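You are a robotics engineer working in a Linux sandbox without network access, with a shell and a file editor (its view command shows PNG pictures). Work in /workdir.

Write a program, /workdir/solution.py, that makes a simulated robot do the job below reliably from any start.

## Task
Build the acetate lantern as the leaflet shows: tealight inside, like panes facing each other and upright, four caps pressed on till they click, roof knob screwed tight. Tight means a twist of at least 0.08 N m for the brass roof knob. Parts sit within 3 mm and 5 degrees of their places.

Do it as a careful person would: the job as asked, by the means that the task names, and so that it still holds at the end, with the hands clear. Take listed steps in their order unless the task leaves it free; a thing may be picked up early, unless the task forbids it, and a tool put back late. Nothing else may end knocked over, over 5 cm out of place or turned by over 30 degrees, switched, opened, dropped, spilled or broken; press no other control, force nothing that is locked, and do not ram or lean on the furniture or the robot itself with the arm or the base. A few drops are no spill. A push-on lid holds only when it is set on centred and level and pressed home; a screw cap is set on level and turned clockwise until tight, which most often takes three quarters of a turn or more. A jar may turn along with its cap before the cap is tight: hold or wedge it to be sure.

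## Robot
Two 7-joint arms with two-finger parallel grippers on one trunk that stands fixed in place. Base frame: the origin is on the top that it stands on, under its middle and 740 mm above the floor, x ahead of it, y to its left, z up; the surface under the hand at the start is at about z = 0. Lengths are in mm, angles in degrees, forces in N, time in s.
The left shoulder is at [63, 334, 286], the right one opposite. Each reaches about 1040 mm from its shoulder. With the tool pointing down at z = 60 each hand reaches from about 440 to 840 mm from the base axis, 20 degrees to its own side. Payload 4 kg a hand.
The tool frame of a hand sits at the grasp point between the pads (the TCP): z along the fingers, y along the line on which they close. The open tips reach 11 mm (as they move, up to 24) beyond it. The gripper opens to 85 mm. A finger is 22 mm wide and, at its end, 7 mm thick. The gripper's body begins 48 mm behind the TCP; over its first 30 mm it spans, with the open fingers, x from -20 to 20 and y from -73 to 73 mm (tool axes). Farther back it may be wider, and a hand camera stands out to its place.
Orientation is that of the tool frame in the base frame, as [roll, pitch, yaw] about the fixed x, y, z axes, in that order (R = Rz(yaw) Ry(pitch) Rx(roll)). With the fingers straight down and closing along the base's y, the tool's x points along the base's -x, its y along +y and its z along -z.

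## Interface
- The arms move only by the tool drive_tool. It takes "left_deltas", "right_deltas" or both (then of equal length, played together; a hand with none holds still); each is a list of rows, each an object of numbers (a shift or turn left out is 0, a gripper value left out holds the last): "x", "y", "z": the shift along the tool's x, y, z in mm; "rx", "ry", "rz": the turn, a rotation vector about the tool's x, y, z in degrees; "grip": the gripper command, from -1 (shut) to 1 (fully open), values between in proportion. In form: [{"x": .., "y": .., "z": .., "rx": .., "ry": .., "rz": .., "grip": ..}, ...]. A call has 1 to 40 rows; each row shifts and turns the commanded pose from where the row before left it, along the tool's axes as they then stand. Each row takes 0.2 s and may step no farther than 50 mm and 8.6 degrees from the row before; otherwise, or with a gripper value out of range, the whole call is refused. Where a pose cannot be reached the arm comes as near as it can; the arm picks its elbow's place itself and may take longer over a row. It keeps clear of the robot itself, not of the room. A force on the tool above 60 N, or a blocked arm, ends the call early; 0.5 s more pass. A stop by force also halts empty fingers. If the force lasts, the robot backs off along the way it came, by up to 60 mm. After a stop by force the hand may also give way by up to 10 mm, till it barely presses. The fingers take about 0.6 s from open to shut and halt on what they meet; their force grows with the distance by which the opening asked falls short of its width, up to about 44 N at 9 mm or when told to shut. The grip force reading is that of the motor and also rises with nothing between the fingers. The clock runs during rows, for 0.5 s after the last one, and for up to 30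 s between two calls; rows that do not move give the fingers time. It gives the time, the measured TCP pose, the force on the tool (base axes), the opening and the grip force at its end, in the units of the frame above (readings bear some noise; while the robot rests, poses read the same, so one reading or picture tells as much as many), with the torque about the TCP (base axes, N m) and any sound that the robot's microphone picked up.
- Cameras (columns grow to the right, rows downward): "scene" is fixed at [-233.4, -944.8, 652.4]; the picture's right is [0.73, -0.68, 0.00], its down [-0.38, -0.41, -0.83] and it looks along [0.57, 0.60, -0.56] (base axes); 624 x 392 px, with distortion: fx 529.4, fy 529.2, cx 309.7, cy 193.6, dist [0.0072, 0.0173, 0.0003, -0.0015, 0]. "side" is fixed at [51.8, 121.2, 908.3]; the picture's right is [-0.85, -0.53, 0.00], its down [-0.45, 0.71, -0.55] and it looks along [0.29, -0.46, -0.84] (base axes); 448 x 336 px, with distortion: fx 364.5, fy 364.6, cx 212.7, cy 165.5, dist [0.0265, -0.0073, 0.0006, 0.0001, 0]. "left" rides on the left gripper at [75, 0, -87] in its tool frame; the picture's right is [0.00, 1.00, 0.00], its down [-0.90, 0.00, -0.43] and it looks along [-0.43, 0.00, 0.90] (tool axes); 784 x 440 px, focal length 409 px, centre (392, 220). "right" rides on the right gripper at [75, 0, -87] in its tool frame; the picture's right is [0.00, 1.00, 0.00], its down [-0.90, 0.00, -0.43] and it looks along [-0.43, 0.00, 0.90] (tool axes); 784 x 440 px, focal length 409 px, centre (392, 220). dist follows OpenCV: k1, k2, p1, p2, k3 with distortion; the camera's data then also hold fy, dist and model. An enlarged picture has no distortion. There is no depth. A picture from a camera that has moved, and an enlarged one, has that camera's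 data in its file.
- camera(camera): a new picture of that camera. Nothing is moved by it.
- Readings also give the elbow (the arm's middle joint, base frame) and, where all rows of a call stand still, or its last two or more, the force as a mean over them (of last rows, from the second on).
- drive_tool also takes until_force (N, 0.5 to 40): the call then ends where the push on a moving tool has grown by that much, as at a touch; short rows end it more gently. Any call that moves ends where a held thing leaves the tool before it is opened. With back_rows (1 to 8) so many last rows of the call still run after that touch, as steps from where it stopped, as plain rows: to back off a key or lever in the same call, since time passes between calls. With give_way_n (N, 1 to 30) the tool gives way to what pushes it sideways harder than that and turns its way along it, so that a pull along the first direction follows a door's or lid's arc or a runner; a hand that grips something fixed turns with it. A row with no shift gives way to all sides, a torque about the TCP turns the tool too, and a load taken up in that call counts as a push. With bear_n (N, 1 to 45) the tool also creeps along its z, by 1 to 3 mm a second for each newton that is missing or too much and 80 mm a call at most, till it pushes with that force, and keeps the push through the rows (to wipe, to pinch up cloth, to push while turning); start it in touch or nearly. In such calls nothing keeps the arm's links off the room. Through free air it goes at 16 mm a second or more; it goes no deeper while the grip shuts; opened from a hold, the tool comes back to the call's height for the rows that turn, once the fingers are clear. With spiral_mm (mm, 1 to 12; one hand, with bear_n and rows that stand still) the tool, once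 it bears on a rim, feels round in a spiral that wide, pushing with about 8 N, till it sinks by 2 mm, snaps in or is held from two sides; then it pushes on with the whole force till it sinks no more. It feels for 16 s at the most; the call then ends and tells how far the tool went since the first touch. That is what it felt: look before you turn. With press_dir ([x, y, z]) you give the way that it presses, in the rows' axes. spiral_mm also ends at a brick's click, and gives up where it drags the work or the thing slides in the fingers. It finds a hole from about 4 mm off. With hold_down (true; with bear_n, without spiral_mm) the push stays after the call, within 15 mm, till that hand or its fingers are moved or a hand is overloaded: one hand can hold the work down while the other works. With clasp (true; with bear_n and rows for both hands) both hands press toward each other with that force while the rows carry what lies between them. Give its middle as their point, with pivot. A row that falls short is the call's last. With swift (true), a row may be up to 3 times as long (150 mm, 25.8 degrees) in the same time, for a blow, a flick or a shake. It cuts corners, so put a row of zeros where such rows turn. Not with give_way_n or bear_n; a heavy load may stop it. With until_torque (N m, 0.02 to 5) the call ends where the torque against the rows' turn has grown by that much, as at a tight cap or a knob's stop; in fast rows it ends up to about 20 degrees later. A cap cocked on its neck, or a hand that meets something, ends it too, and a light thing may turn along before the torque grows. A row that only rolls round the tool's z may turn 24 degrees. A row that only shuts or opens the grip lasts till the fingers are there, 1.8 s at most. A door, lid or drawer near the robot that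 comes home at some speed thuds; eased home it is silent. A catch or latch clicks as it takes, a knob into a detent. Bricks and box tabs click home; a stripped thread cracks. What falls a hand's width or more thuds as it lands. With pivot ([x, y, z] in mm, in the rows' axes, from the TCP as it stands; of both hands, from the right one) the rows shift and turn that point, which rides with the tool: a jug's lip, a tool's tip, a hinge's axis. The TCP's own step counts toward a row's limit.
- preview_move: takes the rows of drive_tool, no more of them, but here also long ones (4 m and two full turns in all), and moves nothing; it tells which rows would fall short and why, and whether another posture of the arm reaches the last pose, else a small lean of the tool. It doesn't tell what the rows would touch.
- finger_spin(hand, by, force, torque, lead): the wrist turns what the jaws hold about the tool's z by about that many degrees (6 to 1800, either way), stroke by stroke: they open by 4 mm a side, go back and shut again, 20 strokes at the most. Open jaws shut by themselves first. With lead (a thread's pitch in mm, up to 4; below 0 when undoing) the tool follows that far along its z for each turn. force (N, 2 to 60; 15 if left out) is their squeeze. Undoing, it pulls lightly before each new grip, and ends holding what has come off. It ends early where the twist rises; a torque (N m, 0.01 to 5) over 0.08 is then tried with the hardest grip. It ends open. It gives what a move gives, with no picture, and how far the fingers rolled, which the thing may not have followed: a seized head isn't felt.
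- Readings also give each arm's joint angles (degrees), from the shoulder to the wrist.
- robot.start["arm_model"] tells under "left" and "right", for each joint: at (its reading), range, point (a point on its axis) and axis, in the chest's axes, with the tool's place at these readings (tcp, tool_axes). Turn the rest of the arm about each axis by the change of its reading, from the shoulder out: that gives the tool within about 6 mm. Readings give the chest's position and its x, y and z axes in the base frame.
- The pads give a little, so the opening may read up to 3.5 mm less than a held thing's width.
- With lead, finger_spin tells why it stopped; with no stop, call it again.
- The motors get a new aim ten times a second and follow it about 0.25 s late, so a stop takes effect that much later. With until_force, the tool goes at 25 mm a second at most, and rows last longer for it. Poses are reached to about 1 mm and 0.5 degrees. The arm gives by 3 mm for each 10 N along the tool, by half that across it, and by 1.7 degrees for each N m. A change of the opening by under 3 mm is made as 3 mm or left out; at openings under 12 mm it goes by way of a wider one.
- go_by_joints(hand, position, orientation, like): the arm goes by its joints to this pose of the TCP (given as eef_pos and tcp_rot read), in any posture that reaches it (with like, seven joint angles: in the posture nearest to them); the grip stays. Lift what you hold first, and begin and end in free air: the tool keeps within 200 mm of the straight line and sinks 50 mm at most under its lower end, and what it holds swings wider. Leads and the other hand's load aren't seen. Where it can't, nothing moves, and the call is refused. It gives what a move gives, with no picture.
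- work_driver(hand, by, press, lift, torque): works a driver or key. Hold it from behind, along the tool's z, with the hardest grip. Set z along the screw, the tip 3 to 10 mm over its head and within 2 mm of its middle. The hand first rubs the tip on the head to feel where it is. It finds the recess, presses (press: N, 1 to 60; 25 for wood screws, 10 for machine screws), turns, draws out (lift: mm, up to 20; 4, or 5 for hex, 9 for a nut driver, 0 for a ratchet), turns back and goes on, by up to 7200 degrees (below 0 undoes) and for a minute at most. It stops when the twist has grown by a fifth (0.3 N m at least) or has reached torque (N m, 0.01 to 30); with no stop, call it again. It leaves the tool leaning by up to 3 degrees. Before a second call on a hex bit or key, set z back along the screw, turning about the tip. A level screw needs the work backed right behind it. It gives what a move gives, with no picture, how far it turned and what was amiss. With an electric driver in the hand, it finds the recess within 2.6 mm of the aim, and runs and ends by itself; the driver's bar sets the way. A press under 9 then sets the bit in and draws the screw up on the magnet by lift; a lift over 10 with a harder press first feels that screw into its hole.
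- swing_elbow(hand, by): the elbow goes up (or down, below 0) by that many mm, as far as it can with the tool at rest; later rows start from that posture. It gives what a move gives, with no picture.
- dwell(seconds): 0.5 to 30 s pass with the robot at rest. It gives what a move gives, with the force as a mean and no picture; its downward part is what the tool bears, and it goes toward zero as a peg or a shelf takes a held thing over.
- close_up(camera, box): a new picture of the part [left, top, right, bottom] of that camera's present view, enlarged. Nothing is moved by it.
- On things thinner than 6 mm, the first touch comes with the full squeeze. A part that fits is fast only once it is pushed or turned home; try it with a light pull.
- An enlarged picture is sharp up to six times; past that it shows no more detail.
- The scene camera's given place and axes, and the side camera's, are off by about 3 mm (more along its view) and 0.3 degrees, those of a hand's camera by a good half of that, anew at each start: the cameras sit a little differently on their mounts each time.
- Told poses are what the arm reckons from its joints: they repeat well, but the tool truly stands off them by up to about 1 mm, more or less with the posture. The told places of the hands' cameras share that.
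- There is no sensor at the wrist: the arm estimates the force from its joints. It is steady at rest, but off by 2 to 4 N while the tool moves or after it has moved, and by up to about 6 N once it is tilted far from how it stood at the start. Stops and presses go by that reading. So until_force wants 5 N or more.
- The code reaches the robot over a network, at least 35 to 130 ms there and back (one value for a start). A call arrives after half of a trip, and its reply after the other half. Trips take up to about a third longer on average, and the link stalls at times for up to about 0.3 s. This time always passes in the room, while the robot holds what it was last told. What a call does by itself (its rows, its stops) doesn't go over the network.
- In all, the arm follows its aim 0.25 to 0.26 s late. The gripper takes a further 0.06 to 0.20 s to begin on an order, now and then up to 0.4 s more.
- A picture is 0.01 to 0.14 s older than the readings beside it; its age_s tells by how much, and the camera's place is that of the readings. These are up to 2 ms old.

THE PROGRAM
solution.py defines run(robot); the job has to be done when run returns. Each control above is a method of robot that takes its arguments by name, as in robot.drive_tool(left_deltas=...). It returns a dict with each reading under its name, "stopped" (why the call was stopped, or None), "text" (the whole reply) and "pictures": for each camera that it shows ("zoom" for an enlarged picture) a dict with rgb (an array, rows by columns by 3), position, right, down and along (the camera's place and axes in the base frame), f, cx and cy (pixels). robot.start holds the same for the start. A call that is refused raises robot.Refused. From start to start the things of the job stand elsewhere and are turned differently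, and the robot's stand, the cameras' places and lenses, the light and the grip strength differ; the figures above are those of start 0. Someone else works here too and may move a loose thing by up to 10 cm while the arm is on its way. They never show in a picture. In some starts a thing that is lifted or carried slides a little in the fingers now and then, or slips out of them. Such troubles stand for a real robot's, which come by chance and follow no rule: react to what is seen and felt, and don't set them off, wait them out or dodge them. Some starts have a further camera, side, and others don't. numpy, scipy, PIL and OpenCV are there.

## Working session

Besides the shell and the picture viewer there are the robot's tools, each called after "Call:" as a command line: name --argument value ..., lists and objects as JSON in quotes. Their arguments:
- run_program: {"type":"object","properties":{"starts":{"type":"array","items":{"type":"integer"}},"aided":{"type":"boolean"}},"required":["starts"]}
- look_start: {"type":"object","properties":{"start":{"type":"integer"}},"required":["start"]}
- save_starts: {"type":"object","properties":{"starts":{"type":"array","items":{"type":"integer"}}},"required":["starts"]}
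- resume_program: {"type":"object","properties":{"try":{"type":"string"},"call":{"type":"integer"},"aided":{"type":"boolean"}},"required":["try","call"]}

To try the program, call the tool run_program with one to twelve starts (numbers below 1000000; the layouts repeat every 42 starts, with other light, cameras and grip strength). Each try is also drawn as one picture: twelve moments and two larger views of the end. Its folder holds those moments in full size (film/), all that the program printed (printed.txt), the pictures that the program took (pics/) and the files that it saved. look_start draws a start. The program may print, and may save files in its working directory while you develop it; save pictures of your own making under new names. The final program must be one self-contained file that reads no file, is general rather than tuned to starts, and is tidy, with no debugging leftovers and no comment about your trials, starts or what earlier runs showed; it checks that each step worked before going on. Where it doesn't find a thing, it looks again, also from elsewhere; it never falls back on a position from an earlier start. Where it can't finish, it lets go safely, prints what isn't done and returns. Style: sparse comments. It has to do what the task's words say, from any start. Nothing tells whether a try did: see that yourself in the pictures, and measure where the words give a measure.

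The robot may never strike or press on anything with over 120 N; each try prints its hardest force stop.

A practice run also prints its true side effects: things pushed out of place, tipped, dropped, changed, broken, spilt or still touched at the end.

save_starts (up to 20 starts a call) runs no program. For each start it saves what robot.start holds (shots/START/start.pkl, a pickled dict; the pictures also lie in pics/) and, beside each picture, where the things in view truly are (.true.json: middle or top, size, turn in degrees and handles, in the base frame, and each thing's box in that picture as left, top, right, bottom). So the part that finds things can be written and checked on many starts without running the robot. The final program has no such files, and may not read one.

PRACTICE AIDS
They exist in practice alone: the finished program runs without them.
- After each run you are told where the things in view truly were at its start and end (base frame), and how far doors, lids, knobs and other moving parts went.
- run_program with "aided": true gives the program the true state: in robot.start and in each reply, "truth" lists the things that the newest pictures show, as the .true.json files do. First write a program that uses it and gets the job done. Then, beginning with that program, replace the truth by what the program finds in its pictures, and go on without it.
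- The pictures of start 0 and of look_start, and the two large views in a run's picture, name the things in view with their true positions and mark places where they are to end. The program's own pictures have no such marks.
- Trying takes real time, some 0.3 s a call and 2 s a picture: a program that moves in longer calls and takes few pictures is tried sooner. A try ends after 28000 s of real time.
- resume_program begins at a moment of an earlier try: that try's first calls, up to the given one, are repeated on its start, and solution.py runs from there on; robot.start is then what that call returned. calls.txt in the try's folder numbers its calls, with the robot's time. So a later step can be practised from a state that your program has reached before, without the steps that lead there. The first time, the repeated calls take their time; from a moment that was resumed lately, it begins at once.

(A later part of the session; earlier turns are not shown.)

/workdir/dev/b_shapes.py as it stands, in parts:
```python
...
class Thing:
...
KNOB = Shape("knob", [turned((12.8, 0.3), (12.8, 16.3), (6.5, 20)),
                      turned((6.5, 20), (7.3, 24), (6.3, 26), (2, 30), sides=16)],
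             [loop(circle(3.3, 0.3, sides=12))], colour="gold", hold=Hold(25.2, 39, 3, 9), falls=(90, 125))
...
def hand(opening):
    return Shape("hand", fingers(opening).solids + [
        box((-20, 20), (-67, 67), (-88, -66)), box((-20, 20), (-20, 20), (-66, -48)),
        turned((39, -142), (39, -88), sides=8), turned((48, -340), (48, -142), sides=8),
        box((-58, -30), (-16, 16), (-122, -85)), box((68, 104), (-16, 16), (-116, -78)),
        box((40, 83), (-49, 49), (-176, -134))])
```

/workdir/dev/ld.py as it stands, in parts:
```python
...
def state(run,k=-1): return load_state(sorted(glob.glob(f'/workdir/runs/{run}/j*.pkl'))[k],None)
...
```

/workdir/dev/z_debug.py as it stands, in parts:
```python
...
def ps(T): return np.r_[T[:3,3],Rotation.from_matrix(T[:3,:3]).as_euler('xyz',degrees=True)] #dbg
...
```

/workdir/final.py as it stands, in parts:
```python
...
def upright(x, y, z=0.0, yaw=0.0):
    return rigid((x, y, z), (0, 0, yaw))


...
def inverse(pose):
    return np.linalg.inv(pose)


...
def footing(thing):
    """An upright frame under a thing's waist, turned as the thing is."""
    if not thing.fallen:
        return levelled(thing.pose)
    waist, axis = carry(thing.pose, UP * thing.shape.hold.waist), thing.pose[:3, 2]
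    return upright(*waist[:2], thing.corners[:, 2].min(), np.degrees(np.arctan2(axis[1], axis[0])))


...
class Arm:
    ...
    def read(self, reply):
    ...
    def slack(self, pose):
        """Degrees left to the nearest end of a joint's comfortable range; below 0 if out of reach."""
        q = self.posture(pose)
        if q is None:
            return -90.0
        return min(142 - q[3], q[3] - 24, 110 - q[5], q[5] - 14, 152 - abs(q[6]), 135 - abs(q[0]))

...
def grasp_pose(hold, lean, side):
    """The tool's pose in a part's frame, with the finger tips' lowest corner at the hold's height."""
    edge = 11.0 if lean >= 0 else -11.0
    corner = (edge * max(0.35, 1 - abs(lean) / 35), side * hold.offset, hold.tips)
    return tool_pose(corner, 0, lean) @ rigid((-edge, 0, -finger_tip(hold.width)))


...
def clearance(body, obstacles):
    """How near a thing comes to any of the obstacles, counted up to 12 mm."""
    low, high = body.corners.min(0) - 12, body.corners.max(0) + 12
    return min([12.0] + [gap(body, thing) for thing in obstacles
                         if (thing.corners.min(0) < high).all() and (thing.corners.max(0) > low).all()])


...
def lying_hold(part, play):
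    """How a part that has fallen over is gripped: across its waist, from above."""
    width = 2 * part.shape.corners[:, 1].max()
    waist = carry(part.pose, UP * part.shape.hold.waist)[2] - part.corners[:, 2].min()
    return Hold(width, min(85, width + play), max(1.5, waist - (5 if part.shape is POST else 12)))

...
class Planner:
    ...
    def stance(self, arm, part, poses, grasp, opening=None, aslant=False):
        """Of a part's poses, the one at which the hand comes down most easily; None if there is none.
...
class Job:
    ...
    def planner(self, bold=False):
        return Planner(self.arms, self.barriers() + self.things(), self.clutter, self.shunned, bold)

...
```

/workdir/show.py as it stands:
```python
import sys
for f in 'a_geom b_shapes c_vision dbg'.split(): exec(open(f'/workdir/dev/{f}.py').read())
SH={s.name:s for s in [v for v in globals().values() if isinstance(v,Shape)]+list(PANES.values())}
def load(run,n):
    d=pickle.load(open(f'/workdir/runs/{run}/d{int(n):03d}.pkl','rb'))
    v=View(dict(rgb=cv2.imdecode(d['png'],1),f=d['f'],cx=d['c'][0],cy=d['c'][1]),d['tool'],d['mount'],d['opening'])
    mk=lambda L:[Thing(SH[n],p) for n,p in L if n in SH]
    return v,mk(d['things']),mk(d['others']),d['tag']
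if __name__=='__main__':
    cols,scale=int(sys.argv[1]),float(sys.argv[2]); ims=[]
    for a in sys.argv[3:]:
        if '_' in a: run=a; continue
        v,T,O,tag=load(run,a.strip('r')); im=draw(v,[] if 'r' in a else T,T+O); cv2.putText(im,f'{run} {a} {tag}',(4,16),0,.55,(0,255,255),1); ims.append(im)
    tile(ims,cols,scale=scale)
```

```bash
cd /workdir; sed -n 305,396p dev/g_job.py
```

```text
        """Moves that would bring the lantern to where its base or top frame shows."""
        part = self.built.get("top frame", self.built["base"])
        was = levelled(part.pose)
        return [pose @ inverse(was) for thing in chart.candidates(part.shape, upright(0, 0, was[2, 3]), 3)
                for pose in likenesses(part.shape, thing.pose)
                if apart(pose, was) < 160 and abs(wrap(yaw_of(pose) - yaw_of(was))) < 70]

    # ------------------------------------------------------------ looking closely

    def look_twice(self, arm, points):
        """Pictures from beside the hand's place, where a pane does not show edge on, and from the place itself."""
        place = arm.aim
        arm.move(max((shifted(place, side * place[:3, 1]) for side in (80, -80, 50, -50)),
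                     key=lambda pose: min(2, self.comfort(arm, [pose]))))
        beside = arm.look(points)
        arm.move(place)
        return [beside, arm.look(points)]

    def find_part(self, part, views):
        """Measures a loose part, which may lean in its rack or lie otherwise than was thought."""
        shape, others = part.shape, self.things(part)

        def trial(pose, turn, tilt=0.0):
            part.pose = pose
            if rests_freely(part):
                share = fit_freely(part, views, 6, others)
            else:
                share = fit([part], views, (4, 4, 0.5, tilt, 0, max(turn, 3 * bool(shape.symmetry))),
                            {0: 7, 1: 7, 5: turn} if turn else {0: 7, 1: 7}, others, raised(footing(part), 7))
            colour = agreement(part, views, others)
            return share + 0.3 * colour - 0.05 * part.fallen, share, colour, part.pose

        before, stand = part.pose, footing(part)
        if shape in PANES.values():
            trials = [trial(before @ rigid((0, 0, 7), (tilt, 0, 0)) @ upright(0, 0, -7), 0, 0.7)
                      for tilt in (-2, -1, 0, 1, 2)]
        else:
            trials = [trial(before, 12 * part.fallen)]
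        if shape.falls and (part.fallen or trials[0][1] < 0.85):
            turns = range(0, 360, 24) if shape is not POST else [0] * part.fallen
            trials += [trial(stand @ upright(0, 0, 0, yaw) @ shape.lying(tilt), 12)
                       for tilt in shape.falls for yaw in turns]
            trials += [trial(stand, 0)]
        _, share, colour, part.pose = max(trials, key=lambda entry: entry[0])
        debug("take", views, [part], others, share, colour, ps(inverse(before) @ part.pose), np.sort([t[0] for t in trials])[::-1][:5]) #dbg
        askew = shape is CAP and part.place[2] > EAVES and colour > 0.7     # it may lean on a pin at any tilt
        if share < (0.4 if askew else 0.65) or colour < 0.2:
            self.spurned.append(Thing(shape, before))
            raise Trouble(f"the {shape.name} is not where it was")

    def find_lantern(self, views, others=()):
        group = list(self.built.values())
        before = group[0].pose.copy() #dbg
        lift = TABLE - group[0].place[2]
        for thing in group:
            thing.pose = raised(thing.pose, lift)
        share = fit(group, views, (4, 4, 0.3, 0, 0, 2), {0: 5, 1: 5}, [*self.things(), *others])
        debug("lantern", views, group, [*self.things(), *others], share, ps(inverse(before) @ group[0].pose)) #dbg
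        if share < 0.5:
            raise Trouble("the lantern is not where it was")

    def find_guides(self, arm, guides):
        """Measures the lantern, and in it each of the parts that will guide the next."""
        view = arm.look(around(np.vstack([crown(guide) for guide in guides]), 25))
        self.find_lantern([view])
        for guide in guides:
            if guide.shape is not BASE:
                before = guide.pose.copy() #dbg
                head = raised(guide.pose, guide.shape.height - 15)
                fit([guide], [view], (0.6, 0.6, 0, 0.2, 0.2, 1), None, self.things(), head)
                debug("guide", view, [guide], self.things(), ps(inverse(before) @ guide.pose)) #dbg
        if len(guides) == 4: log("pins", carry(inverse(self.goal(STEPS[4][0])), [carry(g.pose, UP * 125) for g in guides])[:, :2] - CORNERS[:, :2]) #dbg

    def find_load(self, arm, view, doubt_z):
        """Measures how the load sits in the fingers; it may have slid down, and the frame may have tipped."""
        load, shape, seen = arm.load, arm.load.shape, view.tool @ arm.held
        side = np.sign(inverse(arm.held)[1, 3])
        grip = rigid((0, side * shape.hold.offset, min(shape.hold.tips + 10, shape.height / 2 + shape.hold.tips)))
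        doubt = np.array([1, 0.3, doubt_z, 0.1, 0.3, 0.2 * bool(shape.symmetry)])
        guesses = [(np.eye(4), doubt)]
        if shape in PANES.values():
            doubt[0] = 0.3
        else:
            guesses += [(upright(0, 0, -drop), np.maximum(doubt, (0, 0, 1.5, 0, 0, 0)))
                        for drop in np.arange(3, min(25, shape.height - shape.hold.tips), 3)]
        if shape is FRAME:
            guesses += [(rigid(turn=(rx, ry, 0)), np.maximum(doubt, (0, 0, 1, 1.5, 1.5, 0)))
                        for rx in (-6, -3, 0, 3, 6) for ry in (-3, 0, 3)]
        trials = []
        for change, doubt in guesses:
            load.pose = seen @ grip @ change @ inverse(grip)
            share = fit([load], [view], doubt, {0: 2 * doubt[0], 1: 1, 2: 2 * bool(doubt[2] > 1)}, self.things(),
```

```bash
cd /workdir; grep -v "cand \|lantern \[\|^state" runs/044_start326/log.txt | awk '/t 1109.80/{p=1} p' | cut -c1-190 | head -100; python3 show.py 3 0.6 044_start326 134 r134 r136 136 124 r124
```

```text
grip 16.40 err [0.29 -0.39 0.10 -0.40 -0.00 0.17] [-1.20 2.00 -0.90] t 1109.80
  189 lantern base 0.89 [-2.43 1.52 -0.92 -0.00 -0.00 -0.09]
  190 guide post [0.40 -0.06 0.00 0.08 -0.06 0.11]
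lower 16.60 False [-0.20 0.62 16.01 -0.17 0.10 0.18] [-1.00 1.80 0.70]
  191 load cap 0.91 [-2.01 -0.05 0.30 -0.00 0.16 0.00] [0.91] t 1122.30
  192 near post [-0.25 0.14 0.00 -0.00 -0.00 -0.00]
sight [-1.70 0.79 16.49 -0.09 0.16 0.13]
lower 10.60 False [-0.31 0.83 10.43 0.35 -0.24 0.18] [-0.90 1.70 0.30]
lower 2.60 False [-0.07 0.84 1.88 -0.00 0.06 -0.22] [-1.10 2.20 -0.70]
lower -6 True [0.20 0.87 1.66 -0.00 -0.04 -0.22] [-0.80 1.80 -0.20]
HEARD heard: snap t 1129.90
press True [0.16 1.41 -1.59 -0.00 0.26 -0.12] [-0.40 0.70 0.70]
== roof right 15 6.00 [0.00 0.00 1.00] t 1132.40
  193 take roof 0.93 0.88 [0.14 -0.78 -0.89 -0.00 -0.00 0.02] [1.20]
grip 20.00 err [-0.02 -1.14 -0.11 0.25 0.10 -0.20] [-0.20 1.90 -0.10] t 1148.20
  194 lantern base 0.89 [1.73 -1.67 0.86 0.00 0.00 0.22]
  195 guide top frame [-0.01 0.06 0.00 -0.11 0.09 0.02]
lower 16 False [-0.05 0.43 15.75 0.29 0.10 0.07] [-1.00 0.90 -0.50]
  196 load roof 0.97 [-0.27 -0.23 0.27 -0.05 -0.06 0.09] [0.97] t 1160.80
  197 near top frame [0.43 -0.02 0.00 0.00 0.00 0.03]
sight [-0.56 0.10 16.31 0.23 0.04 0.14]
lower 10 False [-0.76 0.12 9.01 0.23 0.04 0.14] [-1.10 1.10 -1.00]
lower 2 False [-0.33 -0.53 1.61 0.23 0.04 0.14] [-1.60 2.20 -1.40]
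lower -6 True [-0.08 -0.48 0.81 -0.05 0.04 0.21] [-2.10 1.70 0.30]
  199 lantern base 0.82 [-0.12 -0.34 0.13 -0.00 0.00 0.09]
  201 check roof 0.96 0.79 [-0.10 -0.45 0.81] [0.96 0.91 0.88]
== knob right 46 11.90 [0.00 0.00 1.00] t 1174.50
  202 take knob 0.76 0.89 [0.82 -1.32 -0.36 -0.00 0.00 0.00] [1.03 1.03 0.68 0.56 0.54]
grip 25.20 err [0.51 -0.41 0.26 0.00 -0.20 0.00] [-1.00 1.20 -0.10] t 1199.00
stage [440.02 0.01 -0.27 0.14 -0.00 -59.94] 0
STOP stopped in row 5 (right hand): the held thing left the tool; the commanded pose is now the measured one
SLIP knob [177.34 -404.66 175.28] t 1202.80 width 0.00
TROUBLE the knob slipped out of the right hand
STOCK missing [] []
== knob right 46 12.70 [0.00 0.00 1.00] t 1247.20
  203 take knob 0.71 0.95 [-5.41 -6.64 12.70 -44.79 90.00 0.00] [0.94 0.84 0.73 0.72 0.59]
TROUBLE the knob is out of reach
STOCK missing [] []
== knob right 46 12.60 [0.00 0.00 1.00] t 1317.70
  204 take knob 0.64 0.94 [-4.81 -6.52 13.77 -44.15 90.00 0.00] [0.87 0.85 0.70 0.69 0.56]
TROUBLE the knob is not where it was
STOCK missing [('knob', 1)] []
MISS left [0.52 3.21 2.10 0.00 -0.20 0.20] [-10.50 8.50 42.50 82.50 -5.70 91.40 6.80]
STOCK missing [] []
== knob right 46 19.50 [0.00 0.00 1.00] t 1446.70
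  205 take knob 0.74 0.95 [-6.05 -7.05 12.81 -45.38 90.00 0.00] [0.97 0.72 0.71 0.70 0.63]
TROUBLE the knob is out of reach
STOCK missing [('knob', 1)] []
STOCK missing [] [('knob', array([ 411.,  213.,   20., -180.,   55.,   92.]))]
== knob right 80 22.90 [0.00 0.00 1.00] t 1581.20
MISS right [-3.53 0.65 1.56 -0.08 -0.10 -0.02] [14.80 37.90 -40.50 95.00 -22.20 24.30 67.40]
  207 take knob 0.50 0.03 [11.68 -0.60 16.63 -180.00 -55.00 -180.00] [0.50 0.35 0.31 0.31 0.29]
TROUBLE the knob is not where it was
STOCK missing [('knob', 1)] []
STOCK missing [] []
== knob right 46 19.60 [0.00 0.00 1.00] t 1734.40
  208 take knob 0.68 0.95 [-5.60 -6.66 12.91 -45.19 90.00 0.00] [0.92 0.86 0.72 0.71 0.63]
TROUBLE the knob is out of reach
STOCK missing [('knob', 1)] []
MISS right [0.39 1.38 2.90 0.40 -0.20 0.20] [-7.70 9.00 47.50 82.70 -7.00 91.50 8.60]
elbow 47.50 [-7.50 8.90 47.40 82.60 -6.70 91.50 8.40]
elbow 55.10 [-1.10 9.60 55.00 82.20 -7.70 92.20 9.80]
STOCK missing [] []
== knob right 46 19.70 [0.00 0.00 1.00] t 1870.20
  209 take knob 0.73 0.95 [-5.32 -6.19 13.91 -44.11 90.00 0.00] [0.96 0.69 0.69 0.63 0.59]
TROUBLE the knob is out of reach
STOCK missing [('knob', 1)] []
STOCK missing [] []
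== knob right 46 19.70 [0.00 0.00 1.00] t 2010.00
  210 take knob 0.73 0.95 [-5.38 -6.73 12.84 -44.89 90.00 0.00] [0.96 0.74 0.71 0.71 0.58]
TROUBLE the knob is out of reach
END ['knob']
```

View /tmp/m.png

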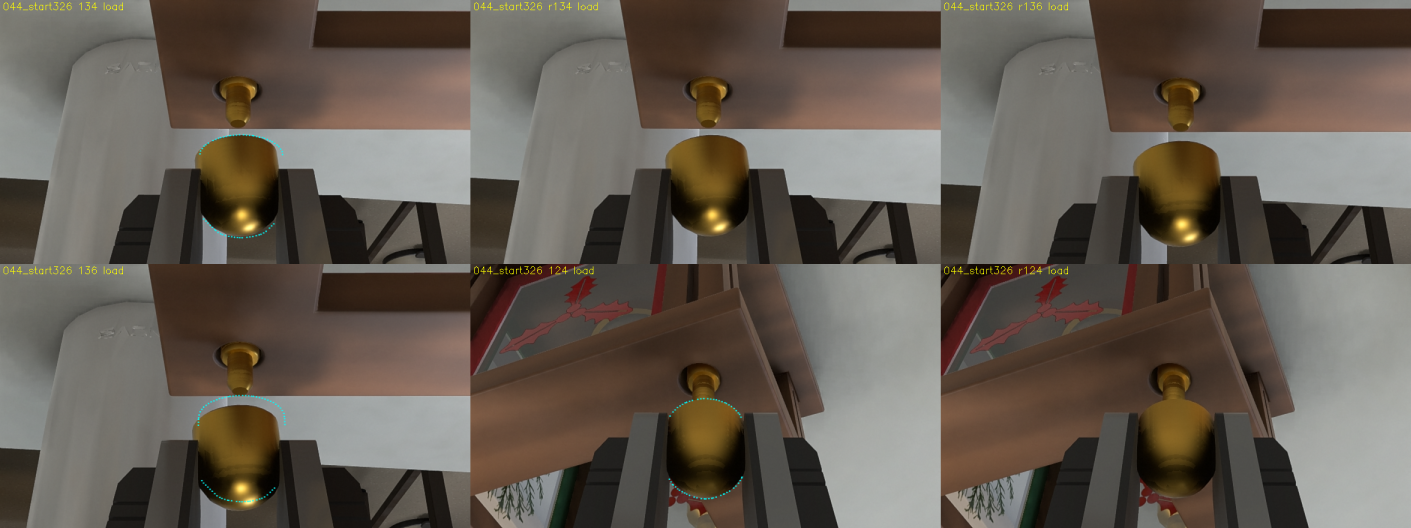

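```bash
cd /workdir; cat dev/f_plan.py; cat dev/t21.py; cat dev/ld.py
```

```text
# ---------------------------------------------------------------- planning

LEANS = (0, 8, -8, 15, -15, 22, -22, 30, -30)
STEEP = (38, -38, 46, -46, 54, -54)


def grasp_pose(hold, lean, side):
    """The tool's pose in a part's frame, with the finger tips' lowest corner at the hold's height."""
    edge = 11.0 if lean >= 0 else -11.0
    corner = (edge * max(0.35, 1 - abs(lean) / 35), side * hold.offset, hold.tips)
    return tool_pose(corner, 0, lean) @ rigid((-edge, 0, -finger_tip(hold.width)))


def likenesses(shape, pose):
    """The poses in which a part looks the same."""
    return [pose @ upright(0, 0, 0, yaw) for yaw in range(0, 360, shape.symmetry or 20)]


def gap(a, b, enough=12.0):
    """Distance between two things, counted up to enough."""
    least = enough
    for solid, other in ((a, b), (b, a)):
        points = carry(inverse(solid.pose) @ other.pose, other.shape.skin)
        corners = solid.shape.corners
        points = points[((points > corners.min(0) - enough) & (points < corners.max(0) + enough)).all(1)]
        if len(points):
            least = min([least] + [body.distance(points).min() for body in solid.shape.solids])
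    return least


def clearance(body, obstacles):
    """How near a thing comes to any of the obstacles, counted up to 12 mm."""
    low, high = body.corners.min(0) - 12, body.corners.max(0) + 12
    return min([12.0] + [gap(body, thing) for thing in obstacles
                         if (thing.corners.min(0) < high).all() and (thing.corners.max(0) > low).all()])


def headroom(things):
    """A height at which a load passes over these things, even if it has slid in the fingers."""
    return 25 + max([60.0] + [thing.corners[:, 2].max() for thing in things])


def seat_leans(shape):
    """The leans of the hand with which a part can be fitted; the knob is turned about the hand's axis."""
    return (0,) if shape is KNOB else LEANS


def lying_hold(part, play):
    """How a part that has fallen over is gripped: across its waist, from above."""
    width = 2 * part.shape.corners[:, 1].max()
    waist = carry(part.pose, UP * part.shape.hold.waist)[2] - part.corners[:, 2].min()
    return Hold(width, min(85, width + play), max(1.5, waist - (5 if part.shape is POST else 12)))


Stance = collections.namedtuple("Stance", "cost pose way")
Plan = collections.namedtuple("Plan", "cost arm part hold grasp source goal")


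class Planner:
    """Weighs the ways to take parts and set them down among the things as they now stand."""

    def __init__(self, arms, obstacles, clutter, shunned, bold=False):
        self.arms, self.obstacles, self.clutter, self.shunned = arms, obstacles, clutter, shunned
        self.least_slack, self.least_room, self.play = (-2.5, 0.2, 7) if bold else (0.0, 1.2, 16)
        self.top = headroom(thing for thing in obstacles if thing.shape.colour)

    def crowding(self, tool, opening):
        """The share of the hand's lowest points that are over something other than the table or a known thing."""
        points = carry(tool, hand(opening).skin)
        cells = cell_of(points[points[:, 2] < 35])
        return self.clutter[tuple(cells.T)].sum() / (len(cells) + 1)

    def stance(self, arm, part, poses, grasp, opening=None, aslant=False):
        """Of a part's poses, the one at which the hand comes down most easily; None if there is none.

        With aslant the hand may also come along its own axis.
        """
        opening = round(opening or part.shape.hold.opening)
        obstacles = [thing for thing in self.obstacles if thing is not part]
        fixtures = [thing for thing in obstacles if not thing.shape.colour]
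        ranked = []
        for pose in poses:
            tool = pose @ grasp
            if arm.slack(tool) < self.least_slack or carry(tool, hand(opening).corners)[:, 2].min() < -0.5:
                continue
            cost = abs(arm.posture(tool)[6]) / 150 + 25 * self.crowding(tool, opening)
            cost += sum(3 + 4 * (norm(turn_of(inverse(bad) @ tool)) < 18) for name, bad in self.shunned
                        if name == arm.name and apart(tool, bad) < 25)
            for way in [UP] + [tool[:3, 2] / tool[2, 2]] * bool(aslant and tilt_of(tool) > 12):
                slack = min(arm.slack(tool), arm.slack(shifted(tool, way * max(0, self.top - pose[2, 3]))))
                if slack > self.least_slack:
                    ranked.append(Stance(cost + 60 / (slack + 3) + norm(way - UP) * 3, pose, way))
        best = None
        for cost, pose, way in sorted(ranked, key=lambda entry: entry.cost):
            if best and cost > best.cost:
                break
            free = 12.0
            for height in (0, 20, 45, 80, 120, self.top - pose[2, 3]):
                lifted = shifted(pose, way * max(0, height))
                free = min(free, clearance(Thing(hand(opening), lifted @ grasp), obstacles))
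                if height > 20:
                    free = min(free, 4 + clearance(Thing(part.shape, lifted), fixtures))
                if free < self.least_room:
                    break
            else:
                cost += 8 / free - 8 / 12
                if best is None or cost < best.cost:
                    best = Stance(cost, pose, way)
        return best

    def carries(self, parts, goals, leans=LEANS):
        """For each part and each goal, the easiest way to bring it there with one grip: {(i, j): Plan}."""
        shape, plans = parts[0].shape, {}
        fallen = [thing for thing in self.obstacles if thing.fallen]
        free = [j for j, goal in enumerate(goals) if clearance(Thing(shape, goal), fallen) > 0]
        for lean, arm, side in itertools.product(leans, self.arms, (1, -1) if shape.hold.offset else (0,)):
            effort = abs(lean) / 8 + (0.5 if arm.parked else 0)
            pairs = [(i, j) for i in range(len(parts)) for j in free
                     if (i, j) not in plans or plans[i, j].cost > effort + 3]
            grasp = grasp_pose(shape.hold, lean, side)
            sources = {i: self.stance(arm, parts[i], likenesses(shape, levelled(parts[i].pose)), grasp,
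                                      aslant=shape.height < 70) for i in {i for i, _ in pairs}}
            targets = {j: self.stance(arm, parts[0], likenesses(shape, goals[j]), grasp)
                       for j in {j for i, j in pairs if sources[i]}}
            for i, j in pairs:
                if sources[i] and targets[j]:
                    cost = effort + sources[i].cost + targets[j].cost
                    if (i, j) not in plans or cost < plans[i, j].cost:
                        plans[i, j] = Plan(cost, arm, parts[i], shape.hold, grasp, sources[i], j)
        return plans

    def pairing(self, parts, goals):
        """The carry to begin with when every part is to reach a goal of its own; None if none is possible."""
        plans = self.carries(parts, goals, seat_leans(parts[0].shape))
        costs = [[plans[i, j].cost if (i, j) in plans else 200 for j in range(len(goals))] for i in range(len(parts))]
        chosen = [plans[pair] for pair in zip(*linear_sum_assignment(costs)) if pair in plans]
        return max(chosen, key=lambda plan: plan.cost if plan.cost < 12 else -plan.cost, default=None)

    def spots(self, shape, count=10):
        """Poses on the bare table with room for a part and the fingers, spread over where the arms work well."""
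        free = (~self.clutter).astype(np.uint8)
        for thing in self.obstacles:
            free[::2, ::2][thing.distance(CHART[::2, ::2] + UP * 8) < 0] = 0
        room = cv2.distanceTransform(np.pad(free, 1), cv2.DIST_L2, 3)[1:-1, 1:-1] * CELL
        wide = (room > shape.radius + 28) & (abs(CHART[..., 0] - 325) < 175)

        def awkwardness(place):
            slacks = [arm.slack(tool_pose(place + UP * 20, np.degrees(np.arctan2(*(place - arm.shoulder)[1::-1]))))
                      for arm in self.arms]
            return abs(place[1]) / 60 - min(max(slacks), 25) - min(room[tuple(cell_of(place))], 110) / 6

        spots = []
        for place in sorted(CHART[::10, ::10][wide[::10, ::10]], key=awkwardness):
            if len(spots) < count and all(norm(place - other[:3, 3]) > 70 for other in spots):
                spots.append(upright(*place))
        return spots

    def stages(self, shape, goals):
        """Spots from which a part can be brought to one of the goals, the best first."""
        stand_ins = [Thing(shape, spot) for spot in self.spots(shape) if shape not in PANES.values()]
        plans = self.carries(stand_ins, goals, seat_leans(shape)).values() if stand_ins else []
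        return [thing.pose for thing in dict.fromkeys(plan.part for plan in sorted(plans, key=lambda p: p.cost))][:6]

    def staging(self, parts, goals):
        """A carry to a spot, for parts that cannot get to their goals with one grip."""
        plans = self.carries(parts, self.stages(parts[0].shape, goals), LEANS + STEEP).values()
        return min((plan._replace(goal=None) for plan in plans), key=lambda plan: plan.cost, default=None)

    def release(self, arm, part, held, opening, spots):
        """Where to let go of a part so that it comes out as near upright as can be: a stance and its tilt."""
        axis = held[:3, 2]
        ideal = -np.degrees(np.arctan2(axis[0], -axis[2]))
        for short in (0, 90) if part.shape is POST else range(0, 101, 10):
            lean = ideal - np.sign(ideal) * short
            if not -72 < lean < 55:
                continue
            pose = tool_pose((0, 0, 0), 0, lean) @ held
            lowest = carry(pose, part.shape.corners)[:, 2].min()
            floor = min(lowest, carry(pose @ inverse(held), hand(round(opening)).corners)[:, 2].min())
            pose = shifted(pose, -np.r_[carry(pose, UP * part.shape.hold.waist)[:2], floor])
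            for spot in spots * bool(lowest - floor < 6):
                poses = [spot @ upright(0, 0, 0, yaw) @ pose for yaw in range(0, 360, 30)]
                if target := self.stance(arm, part, poses, inverse(held), opening):
                    return target, short
        return None, None

    def righting(self, part, spots):
        """The grip on a fallen part by which it can be turned farthest towards upright."""
        hold, plans = lying_hold(part, self.play), []
        shifts = {POST: (0, 18, -25, -50, -75), KNOB: (0, 8), CAP: (0, 6)}.get(part.shape, (0,))
        for lean, arm, yaw, shift in itertools.product((0, 15, 30, -15, -30, -45), self.arms, (0, 180), shifts):
            tool = footing(part) @ upright(0, 0, 0, yaw) @ grasp_pose(hold, lean, 0)
            grasp = inverse(part.pose) @ shifted(tool, shift * part.pose[:3, 2])
            if source := self.stance(arm, part, [part.pose], grasp, hold.opening, aslant=True):
                target, tilt = self.release(arm, part, inverse(grasp), hold.opening, spots)
                if target:
                    effort = abs(lean) / 8 + abs(shift) / 20 + max(0, tilt - 20) / 2 + tilt / 10
                    plans.append(Plan(effort + source.cost + target.cost, arm, part, hold, grasp, source, None))
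        return min(plans, key=lambda plan: plan.cost, default=None)

    def rehearse(self, base, place, steps):
        """The cost of the hardest carry of the job, with the base moved to that place."""
        things, worst = [thing for thing in self.obstacles if thing is not base] + [Thing(BASE, place)], 0.0
        for seats in steps:
            shape, goals = seats[0].shape, [place @ seat.pose for seat in seats]
            parts = [thing for thing in things if thing.shape is shape and not thing.fallen]
            while parts and goals:
                planner = Planner(self.arms, things, self.clutter, [])
                plan = planner.pairing(parts, goals) or planner.staging(parts, goals)
                if plan is None:
                    return np.inf
                parts.remove(plan.part)
                things[things.index(plan.part)] = Thing(shape, goals.pop(plan.goal or 0))
                worst = max(worst, plan.cost * (plan.goal is not None))
        return worst

    def better_place(self, base, steps):
        """A place near by to which the base can slide, if the job cannot be done where it stands; else None."""
        if self.rehearse(base, base.pose, steps) < np.inf:
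            return None
        others = [thing for thing in self.obstacles if thing is not base]
        least, places = min(6.0, clearance(base, others) - 0.5), []
        for reach, heading, yaw in itertools.product((0, 25, 45, 75), range(0, 360, 30), (0, 25, -25)):
            place = shifted(base.pose @ upright(0, 0, 0, yaw), carry(upright(0, 0, 0, heading), (reach, 0, 0)))
            way = [Thing(BASE, blend(base.pose, place, share)) for share in (0.3, 0.6, 1)]
            if (reach or not heading) and all(clearance(thing, others) > least for thing in way):
                room = min(apart(thing.pose, place) for thing in others if thing.shape in (ARM_BASE, POLE))
                places.append((room - 60 * (reach > 45) - abs(yaw) / 10, 5 * (reach > 45) + abs(yaw) / 15, place))
        costs = [(self.rehearse(base, place, steps) + effort, place)
                 for _, effort, place in sorted(places, key=lambda entry: -entry[0])[:8]]
        log("   places", np.array([[c, *ps(inverse(base.pose) @ p)[[0, 1, 5]]] for c, p in costs])) #dbg
        cost, place = min(costs, key=lambda entry: entry[0], default=(np.inf, None))
        return place if cost < np.inf else None
exec(open('/workdir/dev/ld.py').read())
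import sys
_log=log
def log(*a):
    if a[0].strip() in('STOCK missing',) or (a[0].strip()=='cand' and a[1]==sys.argv[3]): _log(*a)
run=sys.argv[1]; k=int(sys.argv[2])
job=state(run); V,d=survey_views(run,k)
t0=time.time(); job.take_stock(Chart(V),True); print(time.time()-t0)
for t in job.loose:
    if t.perched: print(t.shape.name,ps(t.pose),t.middle)
p=job.choose(job.open_seats()[0]); print(p.arm.name,p.cost,ps(p.grasp),p.goal,ps(p.source.pose))
for f in 'a_geom b_shapes c_vision c2_find d_arm f_plan g_job dbg'.split(): exec(open(f'/workdir/dev/{f}.py').read())
os.chdir('/tmp'); exec(open('/workdir/dev/z_debug.py').read()); os.chdir('/workdir')
def log(*a): print(*[round(x,2) if isinstance(x,float) else x for x in a])
def debug(*a): pass
def state(run,k=-1): return load_state(sorted(glob.glob(f'/workdir/runs/{run}/j*.pkl'))[k],None)
def survey_views(run,k=-1):
    d=pickle.load(open(sorted(glob.glob(f'/workdir/runs/{run}/s[0-9]*.pkl'))[k],'rb'))
    return [View(dict(rgb=cv2.imdecode(p,1),f=f,cx=c[0],cy=c[1]),T,M,o,g) for p,f,c,T,M,o,g,L in d['views']],d
```

```bash
cd /workdir; python3 show.py 3 0.6 044_start326 203 r203 204; ls runs/044_start326/*.pkl | grep -v "/d" | tail -30 | tr '\n' ' '
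```

```text
runs/044_start326/j01247.2.pkl runs/044_start326/j01270.5.pkl runs/044_start326/j01317.7.pkl runs/044_start326/j01341.0.pkl runs/044_start326/j01446.7.pkl runs/044_start326/j01472.1.pkl runs/044_start326/j01581.2.pkl runs/044_start326/j01628.2.pkl runs/044_start326/j01734.4.pkl runs/044_start326/j01760.1.pkl runs/044_start326/j01870.2.pkl runs/044_start326/j01899.6.pkl runs/044_start326/j02010.0.pkl runs/044_start326/j02038.9.pkl runs/044_start326/s01.pkl runs/044_start326/s02.pkl runs/044_start326/s03.pkl runs/044_start326/s04.pkl runs/044_start326/s05.pkl runs/044_start326/s06.pkl runs/044_start326/s07.pkl runs/044_start326/s08.pkl runs/044_start326/s09.pkl runs/044_start326/s10.pkl runs/044_start326/s11.pkl runs/044_start326/s12.pkl runs/044_start326/s13.pkl runs/044_start326/s14.pkl runs/044_start326/s15.pkl runs/044_start326/s16.pkl 
```

View /tmp/m.png

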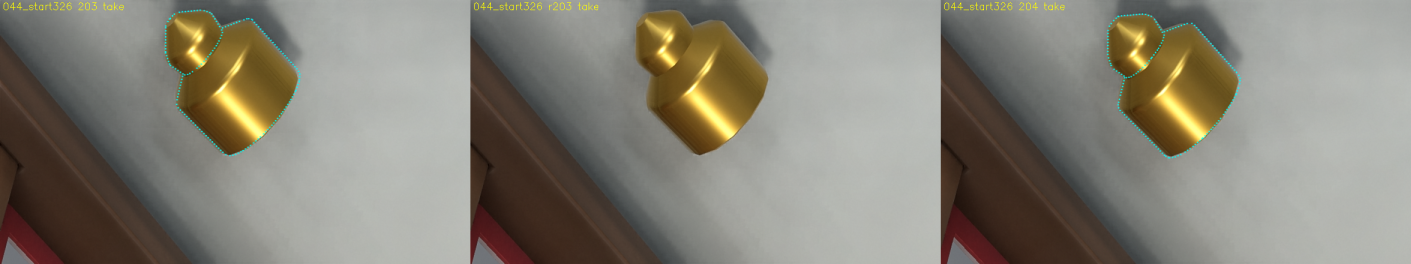

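```bash
cd /workdir; cat > dev/t30.py <<'E'
exec(open('/workdir/dev/ld.py').read())
job=state('044_start326',-1)
for t in job.loose: print(t.shape.name,ps(t.pose),t.fallen)
k=[t for t in job.loose if t.shape is KNOB][0]
print(KNOB.hold,KNOB.height,KNOB.falls,ps(job.built['base'].pose))
pl=job.planner(True)
hold=lying_hold(k,pl.play);print(hold)
obs=[t for t in pl.obstacles if t is not k]
for arm in job.arms[1:]:
  for yaw in range(0,360,15):
    row=''
    for lean in (-54,-45,-30,-15,0,15,30,45,54):
        tool=footing(k)@upright(0,0,0,yaw)@grasp_pose(hold,lean,0)
        c=clearance(Thing(hand(round(hold.opening)),tool),obs)
        s=pl.stance(arm,k,[k.pose],inverse(k.pose)@tool,hold.opening,True)
        row+=f' {arm.slack(tool):5.0f}/{c:4.0f}{"*" if s else " "}'
    print(yaw,row)
E
python3 dev/t30.py; sed -n '/^def footing/,/^$/p;/^def hand/,/^$/p' dev/*.py; grep -n "KNOB =" -A8 dev/b_shapes.py
```

```text
pane rack [ 353.77 -600.04   -0.      0.      0.     19.75] False
post rack [ 255.86 -269.59   -0.     -0.     -0.      3.89] False
knob [ 201.34 -426.18   12.84   75.11   90.      0.  ] True
Hold(width=25.2, opening=39, tips=3, waist=9, offset=0.0) 30.0 (90, 125) [ 308.44 -403.35   -0.51   -0.     -0.      6.3 ]
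Hold(width=np.float64(25.6), opening=np.float64(32.6), tips=1.5, waist=0.0, offset=0.0)
0    -13/  -6    -21/  -7    -31/  -8    -26/  -1    -14/  -1     -2/  -9     11/ -11     24/ -14     31/ -10 
15    -21/ -32    -35/ -32    -90/ -46    -31/ -15    -14/  -0     -0/  -4     13/ -14     27/ -15     34/ -18 
30    -28/ -50    -90/ -50    -90/ -53    -90/ -24    -19/  -1      0/ -12     14/ -26     28/ -17     36/ -17 
45    -29/ -41    -90/ -41    -90/ -45    -90/ -26    -22/ -12      1/ -17     14/ -27     28/ -18     36/ -11 
60    -28/ -40    -90/ -40    -90/ -55    -32/ -18    -14/ -13     -0/ -21     13/ -27     27/ -27     35/ -31 
75    -15/  -1    -23/  -1    -90/ -16    -27/  -9    -14/ -13     -1/ -23     11/ -25     24/ -32     32/ -42 
90     -7/  12    -14/  12    -22/   7    -22/  -7    -14/ -10     -3/ -23      8/ -37     21/ -28     28/ -42 
105     -8/  12     -5/  12    -14/   7    -17/ -10    -14/ -13     -6/ -21      5/ -30     16/ -32     23/ -43 
120    -20/  12    -17/  12    -10/   7    -13/ -12    -14/ -15     -9/ -17     -0/ -26     10/ -27     17/ -28 
135    -26/  11    -26/  11    -23/   9    -11/  -8    -14/ -15    -13/ -12     -6/ -26      4/ -26     10/ -23 
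150    -26/   9    -26/   9    -26/   1    -25/  -8    -14/ -10    -17/ -10    -12/ -16     -4/ -17      3/ -12 
165    -25/   0    -24/  -2    -23/  -8    -24/ -11    -14/  -7    -21/  -4    -20/  -4    -12/ -11     -5/ -15 
180    -24/ -10    -24/ -14    -23/ -11    -23/  -9    -14/  -1    -26/  -1    -31/  -8    -21/  -9    -13/ -14 
195    -25/ -18    -25/ -15    -24/ -14    -24/  -4    -14/  -0    -31/ -15    -90/ -46    -35/ -33    -21/ -33 
210    -27/ -17    -27/ -17    -27/ -26    -26/ -12    -14/  -4    -90/ -24    -90/ -53    -90/ -50    -28/ -50 
225    -27/ -11    -27/ -18    -27/ -27    -27/ -17    -14/  -7    -90/ -26    -90/ -45    -90/ -46    -29/ -51 
240    -26/ -31    -25/ -27    -25/ -27    -24/ -21    -14/ -12    -32/ -18    -90/ -55    -90/ -41    -28/ -41 
255    -25/ -42    -24/ -32    -23/ -25    -23/ -23    -14/ -13    -27/   1    -90/ -16    -23/  -2    -15/  -1 
270    -24/ -42    -24/ -28    -23/ -37    -24/ -23    -14/ -13    -22/  10    -22/  12    -14/  12     -7/  12 
285    -26/ -43    -25/ -32    -25/ -30    -27/ -21    -14/ -11    -17/   8    -14/  12     -5/  12      1/  12 
300    -27/ -28    -27/ -27    -25/ -26    -15/ -17    -14/  -6    -13/   8     -7/  12      2/  12*     9/  12 
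315    -21/ -23    -20/ -26    -13/ -26    -13/ -12    -14/  -7    -10/  -0     -1/   9*     9/  11*    16/  11 
330    -11/ -12     -6/ -17    -12/ -16    -17/  -5    -14/ -10     -6/  -8      4/   1*    15/   9*    22/   9 
345     -5/ -15    -12/ -11    -20/  -4    -21/  -1    -14/  -7     -4/ -11      8/  -8     20/  -2     27/   0 
def hand(opening):
    return Shape("hand", fingers(opening).solids + [
        box((-20, 20), (-67, 67), (-88, -66)), box((-20, 20), (-20, 20), (-66, -48)),
        turned((39, -142), (39, -88), sides=8), turned((48, -340), (48, -142), sides=8),
        box((-58, -30), (-16, 16), (-122, -85)), box((68, 104), (-16, 16), (-116, -78)),
        box((40, 83), (-49, 49), (-176, -134))])
import numpy as np, cv2, time, os
from scipy.spatial.transform import Rotation as Rot
np.set_printoptions(precision=2,suppress=True,linewidth=150)
CAM=np.array([75,0,-87.]); AL=np.array([-0.431,0,0.9023])
def eul(a): return Rot.from_euler('xyz',a,degrees=True).as_matrix()
def pose(r,h): return np.array(r[h+'_eef_pos']), eul(r[h+'_tcp_rot'])
def rows_to(p0,R0,p1,R1,step=45,turn=8,n=None):
    rv=Rot.from_matrix(R0.T@R1).as_rotvec(degrees=True)
    n=n or max(1,int(np.ceil(max(np.linalg.norm(p1-p0)/step,np.linalg.norm(rv)/turn))))
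    out=[];R=R0
    for i in range(n):
        d=R.T@(p1-p0)/n
        out.append(dict(zip(('x','y','z','rx','ry','rz'),map(float,[*d,*(rv/n)]))))
        R=R@Rot.from_rotvec(rv/n,degrees=True).as_matrix()
    return out
def look(robot,hand,eye,target,z=2,up=(0,0,1)):
    eye=np.array(eye,float);a=np.array(target)-eye;a/=np.linalg.norm(a)
    r=np.cross(np.array(up),a);r/=np.linalg.norm(r);d=np.cross(a,r)
    C=np.array([[0,1,0],[-0.9023,0,-0.431],AL]).T
    R=np.array([r,d,a]).T@C.T
    p=eye-R@CAM
    try: robot.go_by_joints(hand=hand,position=[float(v) for v in p],orientation=[float(v) for v in Rot.from_matrix(R).as_euler('xyz',degrees=True)])
    except robot.Refused as e:
        print('refused',target,e); return
    if z: zoom(robot,hand,z)
def zoom(robot,hand,z,c=(392,220)):
    w,h=392/z,220/z
    return robot.close_up(camera=hand,box=[c[0]-w,c[1]-h,c[0]+w,c[1]+h])
import time
np.set_printoptions(precision=2,suppress=True,linewidth=150)
CAMT=np.eye(4); CAMT[:3,:3]=np.array([[0,1,0],[-0.9023,0,-0.431],[-0.431,0,0.9023]]).T; CAMT[:3,3]=[75,0,-87]
class H:
    def __init__(s,robot,n): s.robot,s.n=robot,n; s.read(robot.start); s.cmd=s.pose
    def read(s,r):
        s.r=r; s.pose=np.eye(4); s.pose[:3,:3]=Rotation.from_euler('xyz',r[s.n+'_tcp_rot'],degrees=True).as_matrix(); s.pose[:3,3]=r[s.n+'_eef_pos']
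    def go(s,*T,w=None,step=45,**k):
        rows=[];a=s.cmd
        for t in T:
            for b in between(a,t,step):
                d=inverse(a)@b; rows.append(dict(zip(('x','y','z','rx','ry','rz'),map(float,[*d[:3,3],*turn_of(d)])))); a=b
        if w is not None: rows[0]['grip']=w/42.5-1
        for i in range(0,len(rows),40):
            s.read(s.robot.drive_tool(**{s.n+'_deltas':rows[i:i+40]},**k))
            if s.r['stopped']: break
        s.cmd=a
        if s.r['stopped'] or norm(s.pose[:3,3]-a[:3,3])>4:
            print('STOP',s.r['stopped'],s.pose[:3,3],a[:3,3]); s.cmd=s.pose
            if not k: raise Trouble
        return s.r
    def grip(s,w):
        s.read(s.robot.drive_tool(**{s.n+'_deltas':[{'grip':w/42.5-1}]})); print('width',s.r[s.n+'_width'],s.r[s.n+'_finger_force'])
    def joints(s,T,like=None):
        k={'like':like} if like else {}
        s.read(s.robot.go_by_joints(hand=s.n,position=T[:3,3].tolist(),orientation=Rotation.from_matrix(T[:3,:3]).as_euler('xyz',degrees=True).tolist(),**k)); s.cmd=T
    def zoom(s,z,c=(392,220)):
        w,h=392/z,220/z
        return s.robot.close_up(camera=s.n,box=[c[0]-w,c[1]-h,c[0]+w,c[1]+h])
def eye_pose(eye,target):
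    a=np.array(target,float)-eye;a/=norm(a); r=np.cross(UP,a);r/=norm(r)
    C=np.eye(4);C[:3,:3]=np.array([r,np.cross(a,r),a]).T;C[:3,3]=eye
    T=C@inverse(CAMT); T[:3,:3]=Rotation.from_matrix(T[:3,:3]).as_matrix(); return T

def footing(thing):
    """An upright frame under a thing's waist, turned as the thing is."""
    if not thing.fallen:
        return levelled(thing.pose)
    waist, axis = carry(thing.pose, UP * thing.shape.hold.waist), thing.pose[:3, 2]
    return upright(*waist[:2], thing.corners[:, 2].min(), np.degrees(np.arctan2(axis[1], axis[0])))

180:KNOB = Shape("knob", [turned((12.8, 0.3), (12.8, 16.3), (6.5, 20)),
181-                      turned((6.5, 20), (7.3, 24), (6.3, 26), (2, 30), sides=16)],
182-             [loop(circle(3.3, 0.3, sides=12))], colour="gold", hold=Hold(25.2, 39, 3, 9), falls=(90, 125))
183-POST_RACK = Shape("post rack", [box((-91.6, 91.6), (-21.8, 21.8), (0, 21.7))], colour="pine", symmetry=180)
184-PANE_RACK = Shape("pane rack", [box((-89.8, 89.8), (-50.9, 50.9), (0, 20))], colour="pine", symmetry=180)
185-TOPS = {BASE: DECK, FRAME: 10.0, POST_RACK: 21.7, PANE_RACK: 20.0}
186-# what a rack holds, its slots, and the least merit of a find in one
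187-RACKS = {POST_RACK: ([POST], [upright(x, 0, 6) for x in (-69, -23, 23, 69)], 0.6),
188-         PANE_RACK: (list(PANES.values()), [upright(x, 0, 5, 90) for x in (-72, -24, 24, 72)], 0.38)}
```

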